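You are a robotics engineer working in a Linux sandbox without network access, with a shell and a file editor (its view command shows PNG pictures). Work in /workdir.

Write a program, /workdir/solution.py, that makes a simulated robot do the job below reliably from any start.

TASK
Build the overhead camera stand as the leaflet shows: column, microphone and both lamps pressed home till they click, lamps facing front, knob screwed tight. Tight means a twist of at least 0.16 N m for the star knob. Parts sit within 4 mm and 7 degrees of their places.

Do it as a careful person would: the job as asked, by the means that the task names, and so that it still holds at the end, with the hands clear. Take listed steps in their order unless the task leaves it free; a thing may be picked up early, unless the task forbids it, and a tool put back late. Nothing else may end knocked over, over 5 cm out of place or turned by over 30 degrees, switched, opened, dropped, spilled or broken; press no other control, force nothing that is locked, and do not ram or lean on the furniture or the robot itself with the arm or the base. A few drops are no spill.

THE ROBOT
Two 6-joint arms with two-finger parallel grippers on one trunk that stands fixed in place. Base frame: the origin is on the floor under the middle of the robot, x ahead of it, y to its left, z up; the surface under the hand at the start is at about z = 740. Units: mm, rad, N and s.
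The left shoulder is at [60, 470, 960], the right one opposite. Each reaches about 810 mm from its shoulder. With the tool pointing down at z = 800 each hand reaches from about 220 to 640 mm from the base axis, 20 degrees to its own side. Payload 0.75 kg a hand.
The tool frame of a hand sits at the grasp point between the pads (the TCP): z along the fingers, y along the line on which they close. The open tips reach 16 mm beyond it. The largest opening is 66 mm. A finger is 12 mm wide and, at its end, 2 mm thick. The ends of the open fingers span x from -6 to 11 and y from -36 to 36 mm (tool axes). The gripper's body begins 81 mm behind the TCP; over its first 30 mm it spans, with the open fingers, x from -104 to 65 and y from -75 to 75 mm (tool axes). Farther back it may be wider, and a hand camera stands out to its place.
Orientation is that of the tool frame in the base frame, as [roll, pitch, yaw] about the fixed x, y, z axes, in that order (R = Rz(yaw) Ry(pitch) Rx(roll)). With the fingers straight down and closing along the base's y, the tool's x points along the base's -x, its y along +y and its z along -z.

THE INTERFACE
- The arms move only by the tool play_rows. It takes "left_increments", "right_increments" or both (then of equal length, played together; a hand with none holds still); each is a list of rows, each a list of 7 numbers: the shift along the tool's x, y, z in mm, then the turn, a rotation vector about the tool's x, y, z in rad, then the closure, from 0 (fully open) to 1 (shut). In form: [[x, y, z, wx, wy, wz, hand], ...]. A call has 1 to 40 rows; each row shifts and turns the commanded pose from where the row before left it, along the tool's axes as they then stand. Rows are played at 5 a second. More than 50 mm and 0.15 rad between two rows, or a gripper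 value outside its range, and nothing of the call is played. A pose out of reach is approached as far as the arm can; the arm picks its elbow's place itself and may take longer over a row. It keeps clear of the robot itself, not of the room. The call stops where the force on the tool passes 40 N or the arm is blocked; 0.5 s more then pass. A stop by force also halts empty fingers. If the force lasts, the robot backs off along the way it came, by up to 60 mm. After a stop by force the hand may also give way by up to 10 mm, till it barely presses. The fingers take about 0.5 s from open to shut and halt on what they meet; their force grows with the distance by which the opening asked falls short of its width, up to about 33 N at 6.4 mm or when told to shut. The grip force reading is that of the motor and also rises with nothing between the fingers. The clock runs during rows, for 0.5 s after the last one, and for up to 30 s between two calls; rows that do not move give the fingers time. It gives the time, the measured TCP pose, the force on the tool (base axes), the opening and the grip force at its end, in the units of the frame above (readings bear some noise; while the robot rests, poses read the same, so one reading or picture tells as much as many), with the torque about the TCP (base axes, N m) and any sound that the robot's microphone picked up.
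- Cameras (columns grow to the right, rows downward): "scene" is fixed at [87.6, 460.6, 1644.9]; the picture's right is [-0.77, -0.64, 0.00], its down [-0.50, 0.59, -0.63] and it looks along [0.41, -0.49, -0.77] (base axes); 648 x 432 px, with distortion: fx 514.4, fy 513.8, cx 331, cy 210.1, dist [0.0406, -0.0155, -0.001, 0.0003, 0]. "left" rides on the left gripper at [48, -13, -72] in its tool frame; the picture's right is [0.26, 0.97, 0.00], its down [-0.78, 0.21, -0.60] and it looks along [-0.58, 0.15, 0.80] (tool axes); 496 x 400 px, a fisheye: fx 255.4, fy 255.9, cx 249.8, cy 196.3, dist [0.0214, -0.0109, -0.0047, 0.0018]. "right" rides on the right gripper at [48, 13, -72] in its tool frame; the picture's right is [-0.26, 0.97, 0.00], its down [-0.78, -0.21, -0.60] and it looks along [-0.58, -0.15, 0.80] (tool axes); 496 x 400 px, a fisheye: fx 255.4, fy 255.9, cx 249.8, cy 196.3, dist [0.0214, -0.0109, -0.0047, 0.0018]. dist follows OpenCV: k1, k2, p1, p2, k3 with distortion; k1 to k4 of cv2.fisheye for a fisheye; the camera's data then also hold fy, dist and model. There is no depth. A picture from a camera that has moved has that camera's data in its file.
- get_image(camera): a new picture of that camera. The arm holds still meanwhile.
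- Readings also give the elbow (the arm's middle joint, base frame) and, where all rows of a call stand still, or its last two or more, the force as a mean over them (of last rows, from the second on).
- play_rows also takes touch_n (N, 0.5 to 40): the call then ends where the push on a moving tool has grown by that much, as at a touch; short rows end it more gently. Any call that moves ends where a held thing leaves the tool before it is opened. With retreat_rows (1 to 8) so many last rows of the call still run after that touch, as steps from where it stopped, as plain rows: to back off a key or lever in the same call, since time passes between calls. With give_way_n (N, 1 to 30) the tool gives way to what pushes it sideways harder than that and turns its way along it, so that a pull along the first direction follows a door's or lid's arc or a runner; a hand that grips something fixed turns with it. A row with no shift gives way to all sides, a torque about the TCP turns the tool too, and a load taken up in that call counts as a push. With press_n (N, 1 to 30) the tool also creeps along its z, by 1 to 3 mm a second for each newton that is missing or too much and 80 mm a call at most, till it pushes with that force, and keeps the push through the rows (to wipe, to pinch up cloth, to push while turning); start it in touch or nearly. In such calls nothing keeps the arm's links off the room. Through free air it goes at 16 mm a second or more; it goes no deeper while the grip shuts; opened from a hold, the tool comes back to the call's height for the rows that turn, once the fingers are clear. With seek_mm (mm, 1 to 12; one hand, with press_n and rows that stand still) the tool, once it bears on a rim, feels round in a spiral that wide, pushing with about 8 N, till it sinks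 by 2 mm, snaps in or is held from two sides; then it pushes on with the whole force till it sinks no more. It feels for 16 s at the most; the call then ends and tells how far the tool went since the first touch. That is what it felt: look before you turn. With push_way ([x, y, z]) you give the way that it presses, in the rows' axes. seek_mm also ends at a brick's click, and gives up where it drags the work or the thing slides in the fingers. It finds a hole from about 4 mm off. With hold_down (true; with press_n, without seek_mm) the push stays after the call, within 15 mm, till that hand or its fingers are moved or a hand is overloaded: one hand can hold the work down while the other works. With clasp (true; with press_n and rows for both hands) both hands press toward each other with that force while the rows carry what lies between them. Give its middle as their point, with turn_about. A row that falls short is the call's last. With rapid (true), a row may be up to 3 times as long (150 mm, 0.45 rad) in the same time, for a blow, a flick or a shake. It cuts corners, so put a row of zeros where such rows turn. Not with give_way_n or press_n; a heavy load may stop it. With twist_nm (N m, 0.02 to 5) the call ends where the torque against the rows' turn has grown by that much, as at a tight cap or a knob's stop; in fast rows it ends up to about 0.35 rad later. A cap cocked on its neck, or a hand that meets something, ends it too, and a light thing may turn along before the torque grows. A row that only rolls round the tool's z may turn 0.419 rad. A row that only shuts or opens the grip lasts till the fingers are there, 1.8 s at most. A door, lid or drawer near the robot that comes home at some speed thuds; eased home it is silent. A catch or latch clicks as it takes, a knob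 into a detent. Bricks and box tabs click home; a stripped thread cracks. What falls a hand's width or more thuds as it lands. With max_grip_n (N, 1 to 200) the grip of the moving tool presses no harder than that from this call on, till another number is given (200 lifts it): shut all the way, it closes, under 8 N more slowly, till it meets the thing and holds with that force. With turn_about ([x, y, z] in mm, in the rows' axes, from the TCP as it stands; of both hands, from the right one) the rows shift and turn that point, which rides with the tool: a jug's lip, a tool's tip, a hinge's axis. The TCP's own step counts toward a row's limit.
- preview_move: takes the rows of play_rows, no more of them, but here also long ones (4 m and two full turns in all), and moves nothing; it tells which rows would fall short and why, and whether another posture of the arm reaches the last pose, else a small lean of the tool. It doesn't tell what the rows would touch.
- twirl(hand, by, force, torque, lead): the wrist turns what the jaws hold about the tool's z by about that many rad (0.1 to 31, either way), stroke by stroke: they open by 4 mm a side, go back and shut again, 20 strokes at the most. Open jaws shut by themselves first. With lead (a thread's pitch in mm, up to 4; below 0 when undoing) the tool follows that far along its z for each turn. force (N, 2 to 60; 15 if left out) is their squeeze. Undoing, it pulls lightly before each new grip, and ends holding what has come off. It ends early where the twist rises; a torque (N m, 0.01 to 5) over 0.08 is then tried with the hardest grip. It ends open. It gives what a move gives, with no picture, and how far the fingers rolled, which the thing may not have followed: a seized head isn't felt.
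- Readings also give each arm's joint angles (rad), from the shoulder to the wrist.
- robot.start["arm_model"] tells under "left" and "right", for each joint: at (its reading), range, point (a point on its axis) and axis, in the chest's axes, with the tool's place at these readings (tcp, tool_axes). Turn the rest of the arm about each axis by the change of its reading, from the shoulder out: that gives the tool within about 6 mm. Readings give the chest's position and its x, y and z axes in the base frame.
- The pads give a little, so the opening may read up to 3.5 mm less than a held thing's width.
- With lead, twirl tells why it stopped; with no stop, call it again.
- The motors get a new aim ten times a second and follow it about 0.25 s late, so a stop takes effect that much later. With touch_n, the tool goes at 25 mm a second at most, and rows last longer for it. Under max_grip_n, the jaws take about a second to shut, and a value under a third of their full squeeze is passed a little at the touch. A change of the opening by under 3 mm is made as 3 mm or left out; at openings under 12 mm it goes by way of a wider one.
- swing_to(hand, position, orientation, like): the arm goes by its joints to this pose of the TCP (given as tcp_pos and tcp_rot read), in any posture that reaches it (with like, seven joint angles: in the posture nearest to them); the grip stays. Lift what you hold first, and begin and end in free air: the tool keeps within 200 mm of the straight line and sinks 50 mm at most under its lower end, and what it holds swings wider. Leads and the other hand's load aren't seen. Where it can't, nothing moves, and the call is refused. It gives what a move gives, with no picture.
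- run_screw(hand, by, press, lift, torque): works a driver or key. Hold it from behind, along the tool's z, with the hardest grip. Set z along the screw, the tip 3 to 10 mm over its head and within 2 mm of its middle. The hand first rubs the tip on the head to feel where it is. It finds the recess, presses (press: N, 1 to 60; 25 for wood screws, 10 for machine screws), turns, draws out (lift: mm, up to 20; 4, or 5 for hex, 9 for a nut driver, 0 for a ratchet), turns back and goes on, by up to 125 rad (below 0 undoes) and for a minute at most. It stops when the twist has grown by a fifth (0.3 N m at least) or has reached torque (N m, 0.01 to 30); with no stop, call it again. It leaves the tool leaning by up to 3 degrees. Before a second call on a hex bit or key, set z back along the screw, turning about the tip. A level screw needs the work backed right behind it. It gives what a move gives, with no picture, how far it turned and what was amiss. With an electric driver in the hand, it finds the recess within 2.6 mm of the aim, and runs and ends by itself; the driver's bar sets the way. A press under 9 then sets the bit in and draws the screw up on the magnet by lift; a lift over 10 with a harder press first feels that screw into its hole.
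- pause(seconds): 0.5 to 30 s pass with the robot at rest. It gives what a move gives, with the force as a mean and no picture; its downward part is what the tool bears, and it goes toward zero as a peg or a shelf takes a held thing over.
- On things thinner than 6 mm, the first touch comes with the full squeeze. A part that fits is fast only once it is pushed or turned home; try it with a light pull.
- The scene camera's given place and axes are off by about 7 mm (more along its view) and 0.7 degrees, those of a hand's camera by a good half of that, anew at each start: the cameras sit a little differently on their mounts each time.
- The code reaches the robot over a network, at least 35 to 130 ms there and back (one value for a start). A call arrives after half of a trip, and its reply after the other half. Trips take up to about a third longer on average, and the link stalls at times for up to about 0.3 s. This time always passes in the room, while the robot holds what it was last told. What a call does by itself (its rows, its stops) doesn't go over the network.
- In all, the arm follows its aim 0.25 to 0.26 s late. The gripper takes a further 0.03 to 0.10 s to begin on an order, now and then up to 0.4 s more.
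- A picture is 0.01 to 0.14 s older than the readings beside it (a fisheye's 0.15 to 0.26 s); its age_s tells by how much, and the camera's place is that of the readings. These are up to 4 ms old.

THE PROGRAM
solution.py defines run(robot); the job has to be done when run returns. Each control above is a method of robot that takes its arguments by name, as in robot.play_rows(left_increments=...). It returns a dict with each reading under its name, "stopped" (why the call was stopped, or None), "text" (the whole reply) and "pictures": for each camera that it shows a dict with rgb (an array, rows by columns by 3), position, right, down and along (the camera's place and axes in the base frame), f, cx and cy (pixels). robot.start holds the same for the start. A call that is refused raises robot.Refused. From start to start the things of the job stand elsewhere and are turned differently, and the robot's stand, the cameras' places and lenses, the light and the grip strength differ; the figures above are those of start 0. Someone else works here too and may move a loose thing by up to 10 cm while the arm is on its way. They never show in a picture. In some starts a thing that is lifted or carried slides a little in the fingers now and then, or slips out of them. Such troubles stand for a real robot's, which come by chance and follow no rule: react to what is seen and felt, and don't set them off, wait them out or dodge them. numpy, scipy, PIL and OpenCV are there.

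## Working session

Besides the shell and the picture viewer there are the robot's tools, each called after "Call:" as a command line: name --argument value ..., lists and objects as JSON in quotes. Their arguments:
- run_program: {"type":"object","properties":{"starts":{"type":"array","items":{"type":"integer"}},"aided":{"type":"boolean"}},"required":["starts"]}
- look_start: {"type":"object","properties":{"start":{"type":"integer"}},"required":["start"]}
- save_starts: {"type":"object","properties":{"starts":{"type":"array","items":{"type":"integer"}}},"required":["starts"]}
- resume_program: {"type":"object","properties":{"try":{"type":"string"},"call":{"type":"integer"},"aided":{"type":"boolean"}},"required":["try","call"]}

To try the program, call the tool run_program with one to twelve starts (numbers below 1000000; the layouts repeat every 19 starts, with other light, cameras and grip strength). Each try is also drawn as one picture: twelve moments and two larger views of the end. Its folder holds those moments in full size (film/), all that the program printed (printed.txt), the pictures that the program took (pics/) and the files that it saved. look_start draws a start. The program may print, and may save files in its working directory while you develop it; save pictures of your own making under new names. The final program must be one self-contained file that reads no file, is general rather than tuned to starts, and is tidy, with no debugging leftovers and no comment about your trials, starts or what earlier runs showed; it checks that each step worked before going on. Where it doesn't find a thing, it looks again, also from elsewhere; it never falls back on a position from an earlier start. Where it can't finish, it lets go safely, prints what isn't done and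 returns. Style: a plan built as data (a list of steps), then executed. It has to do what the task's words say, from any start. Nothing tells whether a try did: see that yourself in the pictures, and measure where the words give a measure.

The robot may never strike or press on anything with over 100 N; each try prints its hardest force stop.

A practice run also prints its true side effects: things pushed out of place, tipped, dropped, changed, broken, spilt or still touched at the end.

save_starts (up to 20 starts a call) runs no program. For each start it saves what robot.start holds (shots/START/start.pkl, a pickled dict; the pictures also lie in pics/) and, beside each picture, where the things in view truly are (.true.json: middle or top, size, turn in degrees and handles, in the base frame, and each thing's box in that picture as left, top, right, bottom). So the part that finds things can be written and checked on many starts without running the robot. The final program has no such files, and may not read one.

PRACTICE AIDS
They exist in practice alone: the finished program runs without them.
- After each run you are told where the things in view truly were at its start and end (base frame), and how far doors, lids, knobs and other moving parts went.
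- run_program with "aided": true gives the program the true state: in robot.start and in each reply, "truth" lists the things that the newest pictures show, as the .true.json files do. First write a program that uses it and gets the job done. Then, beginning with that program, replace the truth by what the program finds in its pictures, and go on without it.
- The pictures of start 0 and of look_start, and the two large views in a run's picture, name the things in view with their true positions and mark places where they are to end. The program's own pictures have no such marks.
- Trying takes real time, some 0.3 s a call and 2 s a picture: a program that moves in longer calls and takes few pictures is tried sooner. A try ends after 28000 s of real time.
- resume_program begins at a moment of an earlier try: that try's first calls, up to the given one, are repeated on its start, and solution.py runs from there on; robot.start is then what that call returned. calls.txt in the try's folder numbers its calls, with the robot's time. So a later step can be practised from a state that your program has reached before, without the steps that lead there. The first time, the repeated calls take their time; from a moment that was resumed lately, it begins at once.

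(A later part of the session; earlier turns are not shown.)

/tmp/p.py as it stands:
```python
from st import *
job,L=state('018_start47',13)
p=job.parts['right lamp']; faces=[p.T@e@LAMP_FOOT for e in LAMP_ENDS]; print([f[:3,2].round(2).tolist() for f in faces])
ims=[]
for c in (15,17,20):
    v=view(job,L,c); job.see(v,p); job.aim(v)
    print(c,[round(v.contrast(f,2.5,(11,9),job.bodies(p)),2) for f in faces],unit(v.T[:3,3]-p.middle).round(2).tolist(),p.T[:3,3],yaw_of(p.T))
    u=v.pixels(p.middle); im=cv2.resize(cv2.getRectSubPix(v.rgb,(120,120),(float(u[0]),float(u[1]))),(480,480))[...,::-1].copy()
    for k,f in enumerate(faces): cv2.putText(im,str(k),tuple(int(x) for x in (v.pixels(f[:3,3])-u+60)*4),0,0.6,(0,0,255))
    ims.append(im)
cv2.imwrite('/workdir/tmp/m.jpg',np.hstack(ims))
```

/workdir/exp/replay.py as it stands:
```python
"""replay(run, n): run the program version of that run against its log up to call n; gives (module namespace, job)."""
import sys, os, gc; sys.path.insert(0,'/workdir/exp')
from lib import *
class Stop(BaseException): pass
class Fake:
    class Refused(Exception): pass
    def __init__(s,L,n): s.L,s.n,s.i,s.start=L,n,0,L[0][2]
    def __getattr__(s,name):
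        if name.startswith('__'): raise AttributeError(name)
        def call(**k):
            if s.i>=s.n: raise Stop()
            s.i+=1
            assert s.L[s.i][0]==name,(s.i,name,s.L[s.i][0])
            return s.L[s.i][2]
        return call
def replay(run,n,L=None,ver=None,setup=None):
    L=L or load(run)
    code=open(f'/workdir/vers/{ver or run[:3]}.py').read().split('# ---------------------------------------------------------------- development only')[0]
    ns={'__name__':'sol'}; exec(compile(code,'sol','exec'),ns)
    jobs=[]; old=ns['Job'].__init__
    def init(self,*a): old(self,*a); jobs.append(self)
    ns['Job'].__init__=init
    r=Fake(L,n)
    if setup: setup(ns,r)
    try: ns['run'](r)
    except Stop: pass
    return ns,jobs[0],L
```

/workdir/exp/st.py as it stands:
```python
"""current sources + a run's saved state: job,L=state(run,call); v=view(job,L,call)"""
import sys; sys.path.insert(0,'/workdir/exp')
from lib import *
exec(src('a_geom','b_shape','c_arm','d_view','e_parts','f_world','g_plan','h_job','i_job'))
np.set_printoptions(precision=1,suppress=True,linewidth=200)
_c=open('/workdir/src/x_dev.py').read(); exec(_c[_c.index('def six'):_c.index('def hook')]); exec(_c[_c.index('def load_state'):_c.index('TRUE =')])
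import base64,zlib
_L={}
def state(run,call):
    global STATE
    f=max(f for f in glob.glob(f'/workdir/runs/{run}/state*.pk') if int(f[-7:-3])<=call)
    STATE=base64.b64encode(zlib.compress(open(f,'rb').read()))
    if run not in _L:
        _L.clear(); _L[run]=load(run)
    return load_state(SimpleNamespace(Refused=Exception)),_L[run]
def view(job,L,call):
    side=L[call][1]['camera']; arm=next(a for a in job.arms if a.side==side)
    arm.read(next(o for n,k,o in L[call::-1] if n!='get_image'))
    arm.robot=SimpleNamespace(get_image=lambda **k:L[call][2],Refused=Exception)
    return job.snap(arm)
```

```bash
cd /workdir; ls; cat dev.sh build.sh; wc -l src/*; ls tmp/held | wc -l; cat /tmp/bash_jobs.1000/837bcb235e69/rc; tail -5 /tmp/bash_jobs.1000/837bcb235e69/stdout; nproc
```

```text
__pycache__
build.sh
dev.sh
exp
mont.py
nt.sh
pics
runs
shots
solution.py
src
start0
tmp
vers
#!/bin/bash
cd /workdir; ./build.sh solution.py a_geom b_shape c_arm d_view e_parts f_world g_plan h_job i_job x_dev "$@"; mkdir -p vers; cp solution.py vers/$(printf %03d $((10#$(ls runs | tail -1 | cut -c1-3)+1))).py
#!/bin/bash
# build.sh OUT parts...
out=$1; shift; cd /workdir; for p in "$@"; do cat src/$p.py; done > $out; python3 -m py_compile $out && wc -l $out
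    97 src/a_geom.py
   216 src/b_shape.py
   222 src/c_arm.py
   317 src/d_view.py
    31 src/e1.py
    23 src/e2.py
   176 src/e_parts.py
   289 src/f_world.py
   252 src/g_plan.py
   323 src/h_job.py
   454 src/i_job.py
   195 src/x_dev.py
    12 src/y_state.py
    35 src/z_exp.py
  2642 total
29
/dev/vda        252G  9.1G   73G  12% /
2cat: /tmp/bash_jobs.1000/837bcb235e69/rc: No such file or directory
```

```bash
cd /workdir; cat src/h_job.py
```

```text
# ---------------------------------------------------------------- looking and handling
SLIDES = spread(0.3, 0.3, 0.5, 0.5), np.r_[4, 1, 4, 0.04, 0.17, 0.04], np.r_[9, 1.5, 9, 0.1, 0.4, 0.1]
SHIFTS = spread(0.25, 0.05, 0.03, 0.15), spread(4, 0.3, 0.3, 3)


class Bench(Planner):
    """Both arms at work: looking, taking, setting down."""

    def __init__(self, robot):
        arms = [Arm(robot, side) for side in ('left', 'right')]
        self.boards = {arm.side: Thing(arm.side + ' board', 'board') for arm in arms}
        self.parts = {'base': Thing('base'), **{name: Thing(name, nest[0]) for name, nest in NESTS.items()}}
        super().__init__(arms, [*self.boards.values(), *self.parts.values()])
        self.base, self.busy = self.parts['base'], list(arms)

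    def travel(self, arm, goal):
        """Go to a pose by a clear way, with the other arm out of the way."""
        for other in self.busy:
            if other is not arm:
                self.park(other)
        self.busy = [arm]
        self.go(arm, goal)

    def go(self, arm, goal):
        arm.resync()
        distance, angle = apart(goal, arm.T)
        if not (arm.glide(goal) if distance < 20 and angle < 8 else arm.follow(self.way(arm, goal), rest=3)):
            raise Trouble(f'the {arm.side} arm was stopped')
        if apart(goal, arm.T)[0] > 35:
            arm.lose_aim()
            raise Trouble(f'the {arm.side} arm has not arrived')

    def park(self, arm):
        self.go(arm, pose((330, 500 * arm.outward, 1030), facing(0)))

    def snap(self, arm):
        view = arm.picture()
        mask_fingers(view)
        arm.cast = view.sort_colours(arm.cast)
        self.doubt(arm, np.full(6, 0.0012))
        return view

    def look(self, arm, *watched):
        """Take a picture and learn from all that is known in it. Its fits tell what was seen."""
        view = self.snap(arm)
        view.fits = {}
        near = [t for t in self.things if t.known and not isinstance(t.parent, Arm) and
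                (t in watched or norm(t.middle - view.T[:3, 3]) < 260 + 1.2 * t.shape.size)]
        loose = sorted((t for t in near if t.root is not self.base), key=lambda t: -t.shape.size)
        for thing in loose:
            if thing not in watched:
                self.see(view, thing, least=0.45, share=0.55)
        self.track_stand(view, [t for t in near if t not in loose], watched)
        for thing in watched:
            if thing in loose:
                self.track(view, [thing], [partial(self.doubt, thing, sigma) for sigma in SHIFTS])
        if arm.load:
            self.track(view, [arm.load], [partial(self.doubt, arm.load, sigma, arm.load.pivot) for sigma in SLIDES])
        return view

    def track(self, view, things, doubts):
        """Fit things, with more and more doubt of their poses until they fit well. Gives how well they do."""
        before, best = self.snapshot(), (-1.0, None, {})
        for doubt in doubts:
            doubt()
            fits = {t: fit for t in things for fit in [self.see(view, t)] if fit}
            counts = np.array([fit.count for fit in fits.values()])
            edges = counts @ [fit.edges * fit.good for fit in fits.values()] / max(counts.sum(), 1)
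            if edges > best[0] + 0.06:
                best = edges, self.snapshot() if edges else before, fits
            self.restore(before)
            if not fits or edges > 0.72:
                break
        self.restore(best[1])
        self.aim(view)
        view.fits.update({t: fit for t, fit in best[2].items() if fit.good})
        return best[0]

    def track_stand(self, view, parts, watched):
        """Follow the stand by those of its parts that show best; a picture that belies it is marked."""
        def steady():
            self.doubt(self.base, SHIFTS[0])
            for part in parts:
                if part.seated:
                    self.doubt(part, part.play / 10)

        def shaken(sigma):
            base = self.base.T
            self.put(self.base, flat(*base[:2, 3], TABLE, yaw_of(base)), sigma)
            for part in parts:
                if part.seated:
                    self.put(part, part.parent.T @ part.home, part.play, part.parent)
            self.doubt_waists(sigma[0])

        self.aim(view)
        counts = {t: view.marks(t.shape, t.T, view.in_line(t.shape, t.T, self.bodies(t))).weight.sum() for t in parts}
        shown = sorted((t for t in parts if counts[t] > 25), key=lambda t: -counts[t] * (1 + (t is self.base)))
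        shown = [t for i, t in enumerate(shown) if i < 4 or t in watched]
        view.stand = self.track(view, shown, [steady, partial(shaken, SHIFTS[1])])
        plain = sum(counts[t] for t in shown) > 150
        if plain and view.stand < 0.4:
            view.stand = max(view.stand, self.track(view, shown, [partial(shaken, spread(12, 0.3, 0.3, 6))]))
        view.belied = plain and view.stand < 0.25

    def look_at(self, point, distance, *watched, arms=None, **whence):
        arms = arms or [arm for arm in self.arms if not arm.load]
        arm, T = self.viewpoint(np.array(point, float), distance, arms, **whence)
        if arm is None:
            return []
        self.travel(arm, T)
        if not arm.load:
            arm.grip(WIDEST)
        return [self.look(arm, *watched)]

    def approach(self, arm, goal, *watched):
        """Go to a pose that depends on the stand's, and make sure that the stand is where it is thought to be."""
        views = []
        for tries in range(4):
            self.travel(arm, goal())
            self.widen(arm)
            view = self.look(arm, *watched)
            if view.stand > 0.55 or views and views[-1].stand > 0.55 and not view.belied:
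                return
            views += self.look_at(self.base.middle + 50 * EZ, 260, arms=[arm], unlike=[v.T for v in views])
            if not views or views[-1].stand < 0.4:
                self.search(self.base)
        raise Trouble('the stand is not where it is looked for')

    def gauge_fingers(self, arm):
        """Learn how the camera sits on the hand, from the outline of the fingers."""
        for _ in range(3):
            view = arm.picture()
            shape, cover = fingers_shape(arm.width, arm.mount), self.cover(view, arm)
            fit = max((view.align(shape, arm.T, cover, seed=seed) for seed in range(5)), key=lambda f: f.edges)
            if fit.edges > 0.9:
                break
            self.go(arm, nudged(arm.T, np.r_[15, 0, 0, 0, 0, 0.25]))
        self.learn(view, arm, fit)

    def find_board(self, arm):
        board = self.boards[arm.side]
        for x, y in ((450, 270), (420, 380), (440, 160), (560, 300), (330, 280)):
            spot = np.array([x, y * arm.outward, TABLE])
            self.travel(arm, self.viewpoint(spot, 350, [arm])[1])
            if arm.cast is None:
                self.gauge_fingers(arm)
            view = self.snap(arm)
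            before = self.snapshot()
            if self.find(board, [view.silhouette()], spot[:2], 200):
                board.local = board.local @ flat(0, 0, 0, 90 * round((-90 - yaw_of(board.T)) / 90))
                self.doubt(arm, np.full(6, 0.006))
                self.doubt(board, spread(3, 0, 0, 1))
                fit = self.see(view, board)
                if fit and fit.good and fit.edges > 0.7 and fit.share > 0.6:
                    return view
                self.restore(before)
        raise Trouble(f'the {board.name} is not to be seen')

    def survey(self):
        """Find the boards, the base and the parts."""
        views = []
        for arm in self.arms[::-1]:
            views.append(self.find_board(arm))
            board = self.boards[arm.side]
            if arm.side == 'right':
                self.corner, self.leaflet = board.T[:2, 3] - [219, 375], board.T[:2, 3] + [135, 320]
            for x, y in ((110, 130), (-120, 130), (-20, -170)):
                views += self.look_at(board.T[:3, 3] + [x, y * arm.outward, 0], 330, arms=[arm])
            if not self.base.known:
                self.find(self.base, views[-4:], (500, 0), 250)
        for name, (_, side, nest) in NESTS.items():
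            board, part = self.boards[side], self.parts[name]
            part.place = carry(board.T, nest)
            self.choose(part, views, [board.T @ pose(nest)], 0.4, board, spread(1.5, 0.7, 0.7, 2))
        for name, (_, side, _) in NESTS.items():
            if not self.parts[name].known:
                self.find(self.parts[name], views, self.boards[side].T[:2, 3], 215)
        for part in self.parts.values():
            if not part.known:
                self.search(part)
        self.bound_leaflet()

    def search(self, part):
        """Look for a part, first round its last place and then all over the bench."""
        place = np.maximum((part.middle if part.known else part.place)[:2], self.corner + 30)
        spots = sorted(product((320, 460, 600), range(-520, 521, 173)), key=lambda spot: norm(spot - place))
        part.home, views, mistakes = None, [], []
        for spot in [place, place, *spots]:
            views += self.look_at([*spot, TABLE + BOARD], 300, unlike=[view.T for view in views[-1:]])
            for _ in range(3 if len(views) > 1 else 0):
                before = self.snapshot()
                if not self.find(part, views[-4:], spot, 160, mistakes):
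                    break
                mistakes.append(part.middle)
                if self.verify(part):
                    return self.bound_leaflet()
                self.restore(before)
        raise Trouble(f'the {part.name} is not to be found')

    def verify(self, part):
        """Whether closer looks bear out a find. They also tell better how the part lies."""
        views, place = [], part.middle
        for _ in range(2):
            views += self.look_at(place, 160 + part.shape.size / 2, unlike=[view.T for view in views])
        fits = [self.fit(view, part) for view in views] if self.find(part, views, place[:2], 25) else []
        return any(fit and fit.edges > 0.56 and fit.share > 0.35 for fit in fits)

    def find_front(self, part):
        """Look at a part from one side after another until its front is known."""
        views = []
        for _ in range(5):
            if part.kind in SIDED and not part.told:
                views += self.look_at(part.middle, 190, part, unlike=[view.T for view in views])

    def find_foot(self, lamp):
        """Look at a lamp's ends in turn for the hole in its foot. Where none shows, it is underneath."""
        faces = [lamp.T @ end @ LAMP_FOOT for end in LAMP_ENDS]
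        signs, views = np.array([0.1 * (face[2, 2] < -0.7) for face in faces]), []
        for i in [*range(4)] * 2:
            if signs[i] == 0 and signs.max() < 0.2:
                unlike = [view.T for view in views]
                for view in self.look_at(lamp.middle, 170, lamp, unlike=unlike, side=faces[i][:3, 2]):
                    pits = np.array([view.contrast(face, 2.5, (11, 9), self.bodies(lamp)) for face in faces])
                    signs, views = signs - np.nan_to_num(pits + 0.3), views + [view]
        down = faces[signs.argmax()][:3, 2]
        lamp.local = lamp.local @ min(LAMP_ENDS, key=lambda end: (lamp.T @ end)[:3, 2] @ down)
        lamp.tumbled = False

    def take(self, part, plan):
        """Grip a part as a plan says, made anew after each look at it. Gives the move that was chosen."""
        if any(arm.load for arm in self.arms):
            raise Trouble('a hand is not free')
        seen = False
        for _ in range(8):
            if not part.known:
                self.search(part)
            if part.tumbled:
                self.find_foot(part)
            self.find_front(part)
            move = plan()
            if move is None:
                self.search(part)
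                raise Trouble(f'the {part.name} cannot be gripped')
            arm, T = move.arm, move.lying @ move.hold.tool
            distance, angle = apart(backed(T, STAND_OFF), arm.T)
            if seen and distance < 14 and angle < 12:
                if self.close_on(part, move):
                    return move
                seen = False
            else:
                self.travel(arm, backed(T, STAND_OFF))
                arm.grip(WIDEST)
                seen = part in self.look(arm, part).fits
            if not seen:
                self.search(part)
        raise Trouble(f'the {part.name} could not be taken')

    def close_on(self, part, move):
        arm, hold = move.arm, move.hold
        part.local = part.local @ inv(part.T) @ move.lying
        arm.grip(move.opening)
        arm.settle(backed(part.T @ hold.tool, 22), 3.0)
        if part not in self.look(arm, part).fits or apart(part.T @ hold.tool, arm.T)[1] > 15:
            arm.shift(backed(arm.T, 25))
            return False
        arm.settle(part.T @ hold.tool, 2.2, PAD, step=7)
        local = inv(arm.T) @ part.T
        arm.grip(0.0)
        if not -5 < arm.width - hold.width < 3:
            arm.grip(move.opening)
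            arm.shift(backed(arm.T, STAND_OFF))
            return False
        if part is not self.base:
            centre, across = carry(local, hold.centre), local[:3, :3] @ hold.tool[:3, 1]
            if hold.round:
                across = unit(EY - local[1, 2] * local[:3, 2])
            R = rot(np.cross(across, EY)) @ local[:3, :3]
            part.origin, part.pivot = part.T, hold.centre
            part.parent, part.local = arm, pose(centre * [1, 0, 1] - R @ hold.centre, R)
            self.forget(part, np.full(6, 1e-3))
            self.doubt(part, np.r_[1.2, 0.6, 1.2, np.radians([1, 2.5, 1])], part.pivot)
            arm.load, part.home = part, None
        return True

    def let_go(self, arm):
        """Open the fingers, draw back, and open them wide if there is room."""
        part, width = arm.load, arm.width
        arm.bear(0)
        if part:
            self.put(part, part.T, spread(1.5, 2, 1.5, 3))
            arm.load, part.pivot = None, np.zeros(3)
        arm.grip(min(width + 11, WIDEST))
        arm.shift(backed(arm.T, 32))
        self.widen(arm)

    def widen(self, arm):
        for opening in (WIDEST, 50.0, 30.0):
            if not arm.load and opening > arm.opening and self.room(arm, opening, [arm.T], self.bodies()) > 5:
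                arm.grip(opening)

    def set_down(self, arm, rest):
        part = arm.load
        self.travel(arm, raised(rest, 20) @ inv(part.local))
        self.look(arm, part)
        arm.glide(raised(rest, -2) @ inv(part.local), step=5, free=False)
        self.let_go(arm)
        self.look(arm, part)

    def recover(self):
        """After trouble, get both hands empty and into free air."""
        for arm in self.arms:
            part = arm.load
            if part and arm.empty:
                part.place, part.parent, part.local, part.pivot, arm.load = part.middle, None, None, np.zeros(3), None
            elif part and self.clearance(carry(part.T, part.shape.skin), self.bodies(part)) < 0:
                self.let_go(arm)
            elif part:
                self.set_down(arm, self.plan_rest(arm))
                part.tumbled = part.kind == 'lamp'
            if not arm.load and self.room(arm, arm.width, [arm.T], self.bodies()) < 12:
                self.let_go(arm)
```

```bash
cd /workdir; cat src/i_job.py
```

```text
# ---------------------------------------------------------------- the job
class Seat:
    """A part's place on its carrier. Heights count from there: at `over` the part is clear of the carrier, at
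    `entry` it meets the rim of the fit, at `rest` it bears before it is pressed or screwed, and from `fall`
    it may be let slide where the hand can't follow. Within `slack` it counts as down. Its play is in mm, degrees
    of tilt and degrees of turn."""

    def __init__(self, carrier, place, over, entry, rest=0.0, fall=0, slack=4.5, play=(0.5, 1.0, 2.0)):
        self.carrier, self.place, self.slack = carrier, np.array(place, float), slack
        self.over, self.entry, self.rest, self.falls = over, entry, rest, range(0, fall + 1, 6)
        self.inside = max(entry - 4.5, (entry + rest) / 2)
        self.play = spread(play[0], 0.7, *play[1:])

    def on(self, carrier, height=0.0, aside=(0, 0)):
        return carrier.T @ pose(self.place + (*aside, height))

    def miss(self, carrier, part):
        return carry(inv(self.on(carrier)), part.T[:3, 3])


def skew(carrier, part):
    """By how many degrees a part is turned from the way in which it belongs on its carrier."""
    if not HABITS[part.kind][0]:
        return tilt_of(inv(carrier.T) @ part.T)
    return min(apart(carrier.T @ twin, part.T)[1] for twin in twins(part.kind))


SEATS = {
    'battery': Seat('base', (48.1, -45, 18), 18, 18, play=(0.6, 1.0, 1.5)),
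    'column': Seat('base', (0, 20, 18), 34, 34, 1.0, play=(0.2, 0.3, 0.4)),
    'short spacer': Seat('column', (0, 0, 34), 126, 112, fall=42),
    'lamp bar': Seat('column', (0, 0, 56), 104, 90, fall=24, play=(0.5, 1.8, 2.2)),
    'left lamp': Seat('lamp bar', (-78, 0, 12), 8, 8, 1.5),
    'right lamp': Seat('lamp bar', (78, 0, 12), 8, 8, 1.5),
    'long spacer': Seat('column', (0, 0, 82), 78, 64, fall=12),
    'boom': Seat('column', (0, 0, 122), 38, 24, play=(0.5, 1.8, 2.2)),
    'knob': Seat('column', (0, 0, 148), 12, 12, 7.6, play=(0.5, 0.7, 20)),
    'counterweight': Seat('boom', (0, 60, 12), 18, 18),
    'microphone': Seat('boom', (0, -55, 12), 8, 8, 1.5),
    'camera': Seat('boom', (0, -112, 4), 23, 12, fall=6, slack=6.5, play=(0.7, 1.0, 1.5)),
}

# For each kind that is pressed: the height at which the fingertips press it, and their opening.
PRESSES = {'column': (146, 12.0), 'lamp': (36, 0.0), 'microphone': (45, 6.0), 'stud': (160, 0.0)}
# The forces of a press, call by call. A call ends at 40 N, so a stiff fit needs its last push all at once.
GRADUAL = (0, 0, 0, 4, 8), *[(force,) for force in range(11, 39, 3)]
ABRUPT = (0, 0, 0, 4, 8, 12), (16, 20), (48,)
ASIDES = (0, 0), (0, 0), (2.5, 0), (-2.5, 0), (0, 2.5), (0, -2.5), (3, 3), (-3, -3), (3, -3), (-3, 3)
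ASTRAY, SLID, FIRM, TIGHT, STROKE = 8.0, 10.0, 32.0, 0.25, 2.1
CLICKS = 'snap', 'click'

PLAN = [
    ('find', 'base'),
    ('site', 'base'),
    ('fit', 'battery'),
    ('fit', 'column'),
    ('press', 'column'),
    ('fit', 'short spacer'),
    ('fit', 'lamp bar'),
    ('fit', 'left lamp'),
    ('press', 'left lamp'),
    ('fit', 'right lamp'),
    ('press', 'right lamp'),
    ('fit', 'long spacer'),
    ('fit', 'boom'),
    ('fit', 'knob'),
    ('tighten', 'knob'),
    ('fit', 'counterweight'),
    ('fit', 'microphone'),
    ('press', 'microphone'),
    ('fit', 'camera'),
]

# Pressing on the boom can lever the column out of its click; it only takes again when it is pushed on itself.
REPAIR = [
    ('unscrew', 'knob'),
    ('press', 'column'),
    ('fit', 'knob'),
    ('tighten', 'knob'),
]


class Job(Bench):
    clicks = 0

    def execute(self, plan):
        """Do the steps in their order, each with a few tries. Gives those that are left undone."""
        for done, (action, name) in enumerate(plan):
            for _ in range(5):
                if self.attempt(getattr(self, 'do_' + action), self.parts[name]):
                    break
                self.attempt(self.recover)
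            else:
                return plan[done:]
        return []

    def attempt(self, action, *arguments):
        try:
            action(*arguments)
        except Exception as trouble:
            print('Trouble:', trouble)
            return False
        return True

    def do_find(self, _):
        self.survey()

    def stand_cost(self, poses):
        """How badly the base would stand at some poses: the knob needs an upright hand, and the parts need room."""
        def placed(points):
            return np.asarray(points) @ poses[:, :3, :3].transpose(0, 2, 1) + poses[:, None, :3, 3]

        socket, skin = placed([SEATS['column'].place])[:, 0, :2], self.base.shape.skin
        near, far = np.sort([np.linalg.norm(socket - arm.shoulder[:2], axis=1) for arm in self.arms], axis=0)
        rim = placed(skin[(skin[:, 2] == 16) & (np.abs(skin[:, :2]) > [79, 69]).any(1)])
        room = np.min([shape.distance(carry(inv(T), rim.reshape(-1, 3))).reshape(len(poses), -1).min(1)
                       for shape, T in self.bodies(self.base)], axis=0)
        edge = rim[..., 0].min(1) - self.corner[0]
        faults = np.array([(near - 532) / 12, (far - 590) / 45, (28 - room) / 12, (22 - edge) / 8])
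        return (np.maximum(faults, 0) ** 2).sum(0) + 50 * (room < 4)

    def better_site(self):
        """The nudge that would bring the base to a better place, or None."""
        here = self.base.T
        askew = np.radians(wrap(-90 - yaw_of(here)))
        ways = np.array(list(product(range(24, -241, -12), range(-120, 121, 12), [0], [0], [0], (0, askew / 2, askew))))
        costs = self.stand_cost(np.array([nudged(here, way) for way in ways]))
        costs += np.linalg.norm(ways * [1, 2.5, 0, 0, 0, 150], axis=1) / 250
        now = self.stand_cost(here[None])[0]
        for i in np.argsort(costs):
            if costs[i] > now - 0.6:
                return None
            if self.stand_cost(np.array([nudged(here, ways[i] * n / 8) for n in range(1, 8)])).max() < now + 25:
                return ways[i]

    def plan_drag(self):
        base, way, options = self.base, self.better_site(), []
        for arm, hold in product(self.arms, holds('base', base.T) if way is not None else []):
            T = base.T @ hold.tool
            weak = 4 * (abs(T[:3, 1] @ unit(way[:3])) < 0.7) + 3 * (hold.cost > 0.3)
            sideways = unit(way[:3]) @ unit(np.cross(EZ, T[:3, 3] - arm.shoulder))
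            goal = nudged(base.T, way / max(1, norm(way[:3]) / (40 if weak else 80), abs(way[5]) / 0.25))
            cost = strain(arm, T, backed(T, STAND_OFF), goal @ hold.tool)
            if np.isfinite(cost):
                extra, opening = self.rate_pick(arm, base, base.T, hold, self.bodies())
                cost += extra + weak + 4 * sideways ** 2 + 0.1 * np.abs(arm.solve(T) - arm.joints).sum()
                options.append(SimpleNamespace(cost=cost, arm=arm, lying=base.T, hold=hold, opening=opening, seat=goal))
        return min((o for o in options if np.isfinite(o.cost)), key=lambda o: o.cost, default=None)

    def do_site(self, base):
        """Draw the base to where both arms can work on it."""
        for _ in range(6):
            if self.better_site() is None:
                return
            move = self.take(base, self.plan_drag)
            arm = move.arm
            local = inv(arm.T) @ base.T
            goal = move.seat @ inv(local)
            push = arm.give(12 * unit(gap(goal, arm.T)[:3]))
            for _ in range(3):
                if not arm.glide(goal, free=False, push=push) or apart(goal, arm.T)[0] < 5:
                    break
                push = push + 0.6 * (arm.solve(goal) - arm.joints)
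            moved = arm.T @ local
            self.put(base, flat(*moved[:2, 3], TABLE, yaw_of(moved)), spread(5, 0.3, 0.1, 4))
            self.let_go(arm)
            if base not in self.look(arm, base).fits:
                self.search(base)

    def do_fit(self, part):
        """Take a part, if need be by way of a rest on the table, and put it in its seat."""
        seat = SEATS[part.name]
        carrier = self.parts[seat.carrier]

        def threaded():
            miss = seat.miss(carrier, part)
            return norm(miss[:2]) < 6 and -5 < miss[2] < seat.over + 5 and skew(carrier, part) < 15

        def plan():
            seats = [seat.on(carrier) @ twin for twin in twins(part.kind)]
            if threaded():
                seats = [min(seats, key=lambda T: apart(T, part.T)[1])]
            move = self.plan_move(part, part.T, seats, seat.over + 12, seat.falls)
            return move or self.plan_detour(part, seats, seat.over + 12, seat.falls)

        for _ in range(4):
            if part.seated:
                return
            move = self.take(part, plan)
            arm = move.arm
            if not threaded():
                self.clicks = self.heard(*CLICKS)
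                arm.glide(raised(arm.T, LIFT), step=8, free=False)
            self.look(arm, part)
            slid = norm(carry(part.local, part.pivot) - PAD) > SLID and not threaded()
            if slid or apart(move.seat, seat.on(carrier))[0] > 30:
                self.set_down(arm, part.origin if slid else move.seat)
                continue
            twin = min(twins(part.kind), key=lambda twin: apart(carrier.T @ twin, move.seat)[1])
            Fitting(self, arm, seat, twin).run(threaded())
            top = max(seat.miss(carrier, part)[2], seat.rest) + 4
            self.let_go(arm)
            self.confirm(part, arm, np.arange(seat.rest, top, 5))
        raise Trouble(f'the {part.name} could not be fitted')

    def confirm(self, part, arm, heights):
        """See that a part is in its seat, at the first of some heights; if not, see where it is."""
        seat = SEATS[part.name]
        carrier = self.parts[seat.carrier]
        loose = np.maximum(seat.play, spread(1.2, 2.2, 1.2, 2))
        self.put(part, seat.on(carrier, heights[0]), loose, carrier)
        part.home, views = None, [self.look(arm, carrier)]
        for _ in range(3):
            guesses = [seat.on(carrier, height) for height in heights]
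            if self.choose(part, views, guesses, 0.28, carrier, loose):
                miss = seat.miss(carrier, part)
                if norm(miss[:2]) < 4 and abs(miss[2] - heights[0]) < seat.slack and skew(carrier, part) < 7:
                    part.home, part.play = pose(seat.place + heights[0] * EZ), seat.play
                    if part.kind not in ('lamp bar', 'boom'):
                        self.put(part, carrier.T @ part.home, part.play, carrier)
                    return
                if len(views) > 1:
                    raise Trouble(f'the {part.name} is not down in its seat')
            views += self.look_at(part.middle, 190, carrier, unlike=[view.T for view in views])
        self.search(part)
        raise Trouble(f'the {part.name} has left its seat')

    def reach_over(self, part, point, height, leans, opening):
        """Bring a point of a hand above a part, look, and give the arm and the tool's pose in the part's axes."""
        for choice in leans:
            turns = [facing(heading, lean) for heading in range(-180, 180, 10) for lean in choice]
            poses = np.array([pose(carry(part.T, height * EZ) - R @ point, R) for R in turns])
            arm, T = self.best_pose(poses, opening, self.arms, self.bodies(part), 28)
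            if arm:
                break
        else:
            raise Trouble(f'the {part.name} is out of reach')
        hold = inv(part.T) @ T
        self.approach(arm, lambda: raised(part.T @ hold, 28), part)
        arm.grip(opening)
        return arm, hold

    def heard(self, *sounds):
        return sum(arm.heard.count(sound) for arm in self.arms for sound in sounds)

    def clicked(self):
        return self.heard(*CLICKS) > self.clicks

    def popped(self):
        """Whether something has been heard to come out of its click and not to go home again."""
        return self.heard('pop') > self.heard(*CLICKS) - sum(action == 'press' for action, _ in PLAN)

    def do_press(self, part):
        """Push on a part with the fingertips until it clicks, and ease off slowly, as a jolt may undo a click."""
        if not part.seated:
            self.do_fit(part)
        buried = part.kind == 'column' and self.parts['boom'].seated
        top, opening = PRESSES['stud' if buried else part.kind]
        for pushes in (GRADUAL, GRADUAL, ABRUPT):
            if self.clicked():
                break
            arm, hold = self.reach_over(part, TIP, top, [range(0, 41, 5)], opening)
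            arm.settle(raised(part.T @ hold, 6), 1.5, TIP, step=6)
            touch, give = arm.solve(part.T @ hold), arm.give(-EZ)
            for forces in pushes:
                done = arm.follow([touch + give * force for force in forces], free=False)
                if not done or self.clicked() or pushes is GRADUAL and arm.force > FIRM:
                    break
            arm.bear(0, rows=10)
            self.withdraw(arm)
            if not buried:
                self.confirm(part, arm, [0.0])
        if not self.clicked():
            raise Trouble(f'the {part.name} has not clicked')

    def straddle(self, knob):
        """Set open fingers round the knob, as upright as may be. Gives the arm."""
        arm, hold = self.reach_over(knob, PAD * EZ, 20, np.arange(0, 16, 3)[:, None], 46.0)
        arm.settle(knob.T @ hold, 1.5, step=6)
        return arm

    def withdraw(self, arm):
        arm.shift(raised(arm.T, 28))
        self.widen(arm)

    def do_unscrew(self, knob):
        """Spin the knob off its stud and lay it on the table."""
        seat, column = SEATS['knob'], self.parts['column']
        self.clicks = self.heard(*CLICKS)
        for _ in range(3 if knob.seated else 0):
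            arm = self.straddle(knob)
            opening = arm.opening
            for _ in range(4):
                arm.bear(0)
                arm.roll(STROKE, 0.4)
                arm.grip(0.0)
                arm.roll(-STROKE, 0.3)
                arm.grip(opening)
            self.withdraw(arm)
            self.confirm(knob, arm, [min(seat.miss(column, knob)[2] + 3, seat.rest)])
        if knob.parent is column:
            move = self.take(knob, lambda: self.plan_move(knob, knob.T, self.rests(knob), 30))
            move.arm.glide(raised(move.arm.T, LIFT), step=8, free=False)
            self.set_down(move.arm, move.seat)

    def do_tighten(self, knob):
        """Spin the knob down with a light grip, then twist it tight with a hard one."""
        if not knob.seated:
            self.do_fit(knob)
        seat, bound = SEATS['knob'], False
        for _ in range(8):
            arm = self.straddle(knob)
            if bound:
                tight = bound = self.twist(arm) and self.twist(arm, 0.3)
            else:
                tight, bound = False, self.spin(arm)
            self.withdraw(arm)
            knob.home, knob.play = pose(seat.place + 2 * EZ), spread(0.5, 3, 0.5, 20)
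            self.put(knob, knob.parent.T @ knob.home, knob.play, knob.parent)
            if knob not in self.look(arm, knob, self.parts['boom']).fits:
                self.confirm(knob, arm, [4.0])
            if tight and seat.miss(knob.parent, knob)[2] < 3.5:
                return self.confirm(knob, arm, [0.0])
        raise Trouble('the knob does not come tight')

    def spin(self, arm):
        """Turn the knob by some strokes, the first under a push to start its thread. Tells whether it binds."""
        opening, bound = arm.opening, False
        arm.bear(0)
        for stroke in range(5):
            arm.roll(-STROKE, 0.4)
            arm.grip(0.0, max_grip_n=10.0)
            held = not arm.empty
            if held and not stroke:
                arm.bear(3.0)
            bound = held and not arm.roll(STROKE, 0.3, twist_nm=0.1)
            if not stroke:
                arm.bear(0)
            arm.grip(opening, max_grip_n=200.0)
            if bound or not held:
                break
        return bound

    def twist(self, arm, within=1.4):
        """Tells whether the knob comes tight within some angle of a slow turn."""
        opening = arm.opening
        arm.bear(0)
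        arm.roll(-0.7, 0.4)
        arm.grip(0.0)
        stopped = not arm.empty and not arm.roll(0.7, 0.04, twist_nm=TIGHT) and 'torque' in arm.stopped
        tight = stopped and arm.q[5] + 0.7 < within
        arm.grip(opening)
        return tight

    def clear_off(self):
        for arm in self.arms:
            self.attempt(self.park, arm)


class Fitting:
    """The way of one held part into its seat."""

    def __init__(self, bench, arm, seat, twin):
        self.bench, self.arm, self.seat, self.twin = bench, arm, seat, twin
        self.part, self.carrier = arm.load, bench.parts[seat.carrier]

    def tool(self, height, aside=(0, 0)):
        return self.seat.on(self.carrier, height, aside) @ self.twin @ inv(self.part.local)

    @property
    def miss(self):
        return self.seat.miss(self.carrier, self.part)

    def look(self):
        return self.bench.look(self.arm, self.part, self.carrier)

    def run(self, threaded):
        arm, height = self.arm, self.seat.over + 12
        for _ in range(2):
            if not threaded:
                self.bench.approach(arm, partial(self.tool, height), self.part, self.carrier)
            if self.work_in():
                return
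            arm.shift(raised(arm.T, height - self.miss[2]))
            threaded = False
        raise Trouble(f'the {self.part.name} would not go in')

    def work_in(self):
        """Tells whether the part has gone in. Where it sticks at the rim, it is tried anew a little aside."""
        seat, stuck = self.seat, True
        for tries, aside in enumerate(ASIDES):
            fresh = stuck and self.miss[2] > seat.inside
            if fresh:
                if self.miss[2] < seat.entry + 3 and not self.rise():
                    return True
                self.line_up(aside)
                self.arm.glide(self.tool(seat.entry + 3, aside), self.tool(max(seat.entry - 8, seat.rest - 3), aside),
                               step=3, free=False)
            depth = self.depth()
            stuck = self.sink(depth, fresh and self.miss[2] > seat.inside - 1) or not fresh
            if self.look().belied or norm(self.miss[:2]) > ASTRAY:
                return self.bench.clicked()
            if self.miss[2] < seat.inside and (self.miss[2] < depth + 5 or tries > 1):
                return True
        return False

    def rise(self):
        """Lift the part off the rim. Tells whether it comes, as it doesn't once a thread has it."""
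        height = self.miss[2]
        self.arm.glide(raised(self.arm.T, 7), step=4, free=False)
        return self.seat.rest < 5 or self.miss[2] > height + 2.5

    def line_up(self, aside):
        for _ in range(3):
            self.arm.glide(self.tool(self.seat.entry + 5, aside), step=6)
            self.look()
            if norm(self.miss[:2] - aside) < 2.5 and apart(self.tool(0), self.arm.T)[1] < 2:
                break

    def depth(self):
        """The height down to which the hand can take the part."""
        bench, seat = self.bench, self.seat
        return seat.rest + bench.rate_release(self.arm, self.tool(0), self.arm.width, seat.falls,
                                              bench.bodies(self.part))[1]

    def sink(self, depth, stuck):
        """Lower the part along the line that it has found, and stir where it sticks. Tells whether it is stuck."""
        arm, seat, stirs = self.arm, self.seat, 0
        for _ in range(12):
            height = self.miss[2]
            if height < min(depth + 2.5, seat.inside - 1):
                stuck = False
                break
            if stirs == 2 or norm(self.miss[:2]) > ASTRAY:
                break
            if stuck:
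                arm.stir(self.part.local[:3, 3], 1.6 + 0.5 * stirs, 5.0)
                stuck = self.miss[2] > height - 2.5
                stirs = stirs + 1 if stuck else 0
            else:
                goal = max(height - (10 if height > seat.entry - 12 else 30), depth - 2)
                arm.glide(self.tool(goal, self.miss[:2]), step=6, free=False)
                stuck = self.miss[2] > goal + 5
        arm.bear(0)
        return stuck


def run(robot):
    job = Job(robot)
    undone = job.execute(PLAN)
    if not undone and job.popped():
        undone = job.execute(REPAIR)
    job.clear_off()
    print('Not done: ' + ', '.join(f'{action} the {name}' for action, name in undone) if undone else 'All is done.')
```

```bash
cd /workdir; cat exp/held_make.py exp/held_eval.py; ls tmp/held | tr '\n' ' '
```

```text
"""cases of held-part tracking: state before the first look with a load + the looks that follow"""
import sys,os,base64,zlib; sys.path.insert(0,'/workdir/exp')
from replay import *
dev=open('/workdir/src/x_dev.py').read()
os.makedirs('/workdir/tmp/held',exist_ok=True)
for d in sorted(sum([glob.glob(f'/workdir/runs/{r}_start*') for r in sys.argv[1:]],[])):
    run=os.path.basename(d); L=load(run)
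    code=open(f'/workdir/vers/{run[:3]}.py').read().split('# ---------------------------------------------------------------- development only')[0]
    ns={'__name__':'sol','pickle':pickle}; exec(compile(code,'sol','exec'),ns); exec(dev[dev.index('def dump_state'):dev.index('TRUE =')],ns)
    old=ns['Bench'].look; cases=[]
    def look(job,arm,*w):
        if arm.load:
            if not cases or cases[-1]['end']:
                cases.append(dict(run=run,name=arm.load.name,state=pickle.dumps(ns['dump_state'](job,L[0][2])),looks=[],end=False))
            i=r.i+1; prev=next(o for n,k,o in L[i-1::-1] if n!='get_image')
            cases[-1]['looks'].append((i,arm.side,[t.name for t in w],{k:v for k,v in prev.items() if k not in('pictures','truth')},L[i][2]))
        elif cases: cases[-1]['end']=True
        return old(job,arm,*w)
    ns['Bench'].look=look
    for f in sorted(glob.glob(d+'/state*.pk')):
        st=pickle.load(open(f,'rb')); step=st['job']['step']
        if step[0]!='fit': continue
        ns['STATE']=base64.b64encode(zlib.compress(open(f,'rb').read()))
        r=Fake(L,len(L)-1); r.i=int(f[-7:-3]); job=ns['load_state'](r)
        try: job.do_fit(job.parts[step[1]])
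        except (Exception,Stop) as e: print(run,step,repr(e)[:80],flush=True)
        if cases: cases[-1]['end']=True
    pickle.dump(cases,open(f'/workdir/tmp/held/{run}.pk','wb')); print(run,len(cases),flush=True)
"""held_eval.py PATCH [kinds] : errors of in-hand tracking with the current sources (+ optional patch file)"""
from st import *
import collections, multiprocessing as mp
if sys.argv[1]!='-': exec(open(sys.argv[1]).read())
kinds=sys.argv[2].split(',') if len(sys.argv)>2 else None
TRUE={'base':'camera stand base','battery':'battery pack','boom':'camera boom','camera':'small camera','column':'square column','lamp':'little lamp','knob':'star knob'}
def one(f):
    global STATE
    out=[]
    for c in pickle.load(open(f,'rb')):
        if kinds and not any(k in c['name'] for k in kinds): continue
        STATE=base64.b64encode(zlib.compress(c['state'])); job=load_state(SimpleNamespace(Refused=Exception)); part=job.parts[c['name']]
        for i,side,w,prev,pic in c['looks']:
            arm=next(a for a in job.arms if a.side==side); arm.read(prev); arm.robot=SimpleNamespace(get_image=lambda **k:pic,Refused=Exception)
            v=job.look(arm,*[job.parts[n] for n in w])
            tr=lambda t:min([x for x in pic['truth'] if x['name']==TRUE.get(t.kind,t.kind)],key=lambda x:norm(x['centre']-t.middle),default=None)
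            a,b=tr(part),tr(job.base)
            if a and b and w:
                e=(part.middle-job.base.middle-np.array(a['centre'])+b['centre'])@job.base.T[:3,:3]
                t=tilt_of(part.T); t=min(t,180-t)-min(a['tilt'],180-a['tilt'])
                out.append((c['run'],i,part.kind,np.r_[e,t,carry(part.local,part.pivot)[1],v.fits[part].edges if part in v.fits else 0]))
    return out
with mp.Pool(2) as p: R=sum(p.map(one,sorted(glob.glob('/workdir/tmp/held/*.pk')),1),[])
by=collections.defaultdict(list)
for r in R: by[r[2]].append(r[3])
for k,v in by.items():
    v=np.array(v); print(f'{k:14}',len(v),'mean',v.mean(0)[:4],'sd',v.std(0)[:5],'max',np.abs(v).max(0)[:5],'edges %.2f'%v[:,5].mean(),'none',(v[:,5]==0).sum())
last=None
big=[r for r in R if norm(r[3][:2])>3 or abs(r[3][2])>3.8 or abs(r[3][3])>3.5]
for r in big:
    if (r[0],r[2])!=last: print(r[0],r[1],r[2],r[3],sum((b[0],b[2])==(r[0],r[2]) for b in big))
    last=r[0],r[2]
016_start12.pk 016_start14.pk 016_start16.pk 016_start24.pk 016_start29.pk 017_start43.pk 017_start44.pk 017_start45.pk 017_start46.pk 017_start47.pk 017_start48.pk 017_start49.pk 017_start50.pk 017_start51.pk 017_start52.pk 017_start53.pk 017_start54.pk 019_start55.pk 019_start56.pk 019_start57.pk 019_start58.pk 019_start59.pk 019_start60.pk 019_start61.pk 019_start62.pk 019_start63.pk 019_start64.pk 019_start65.pk 019_start66.pk 
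```

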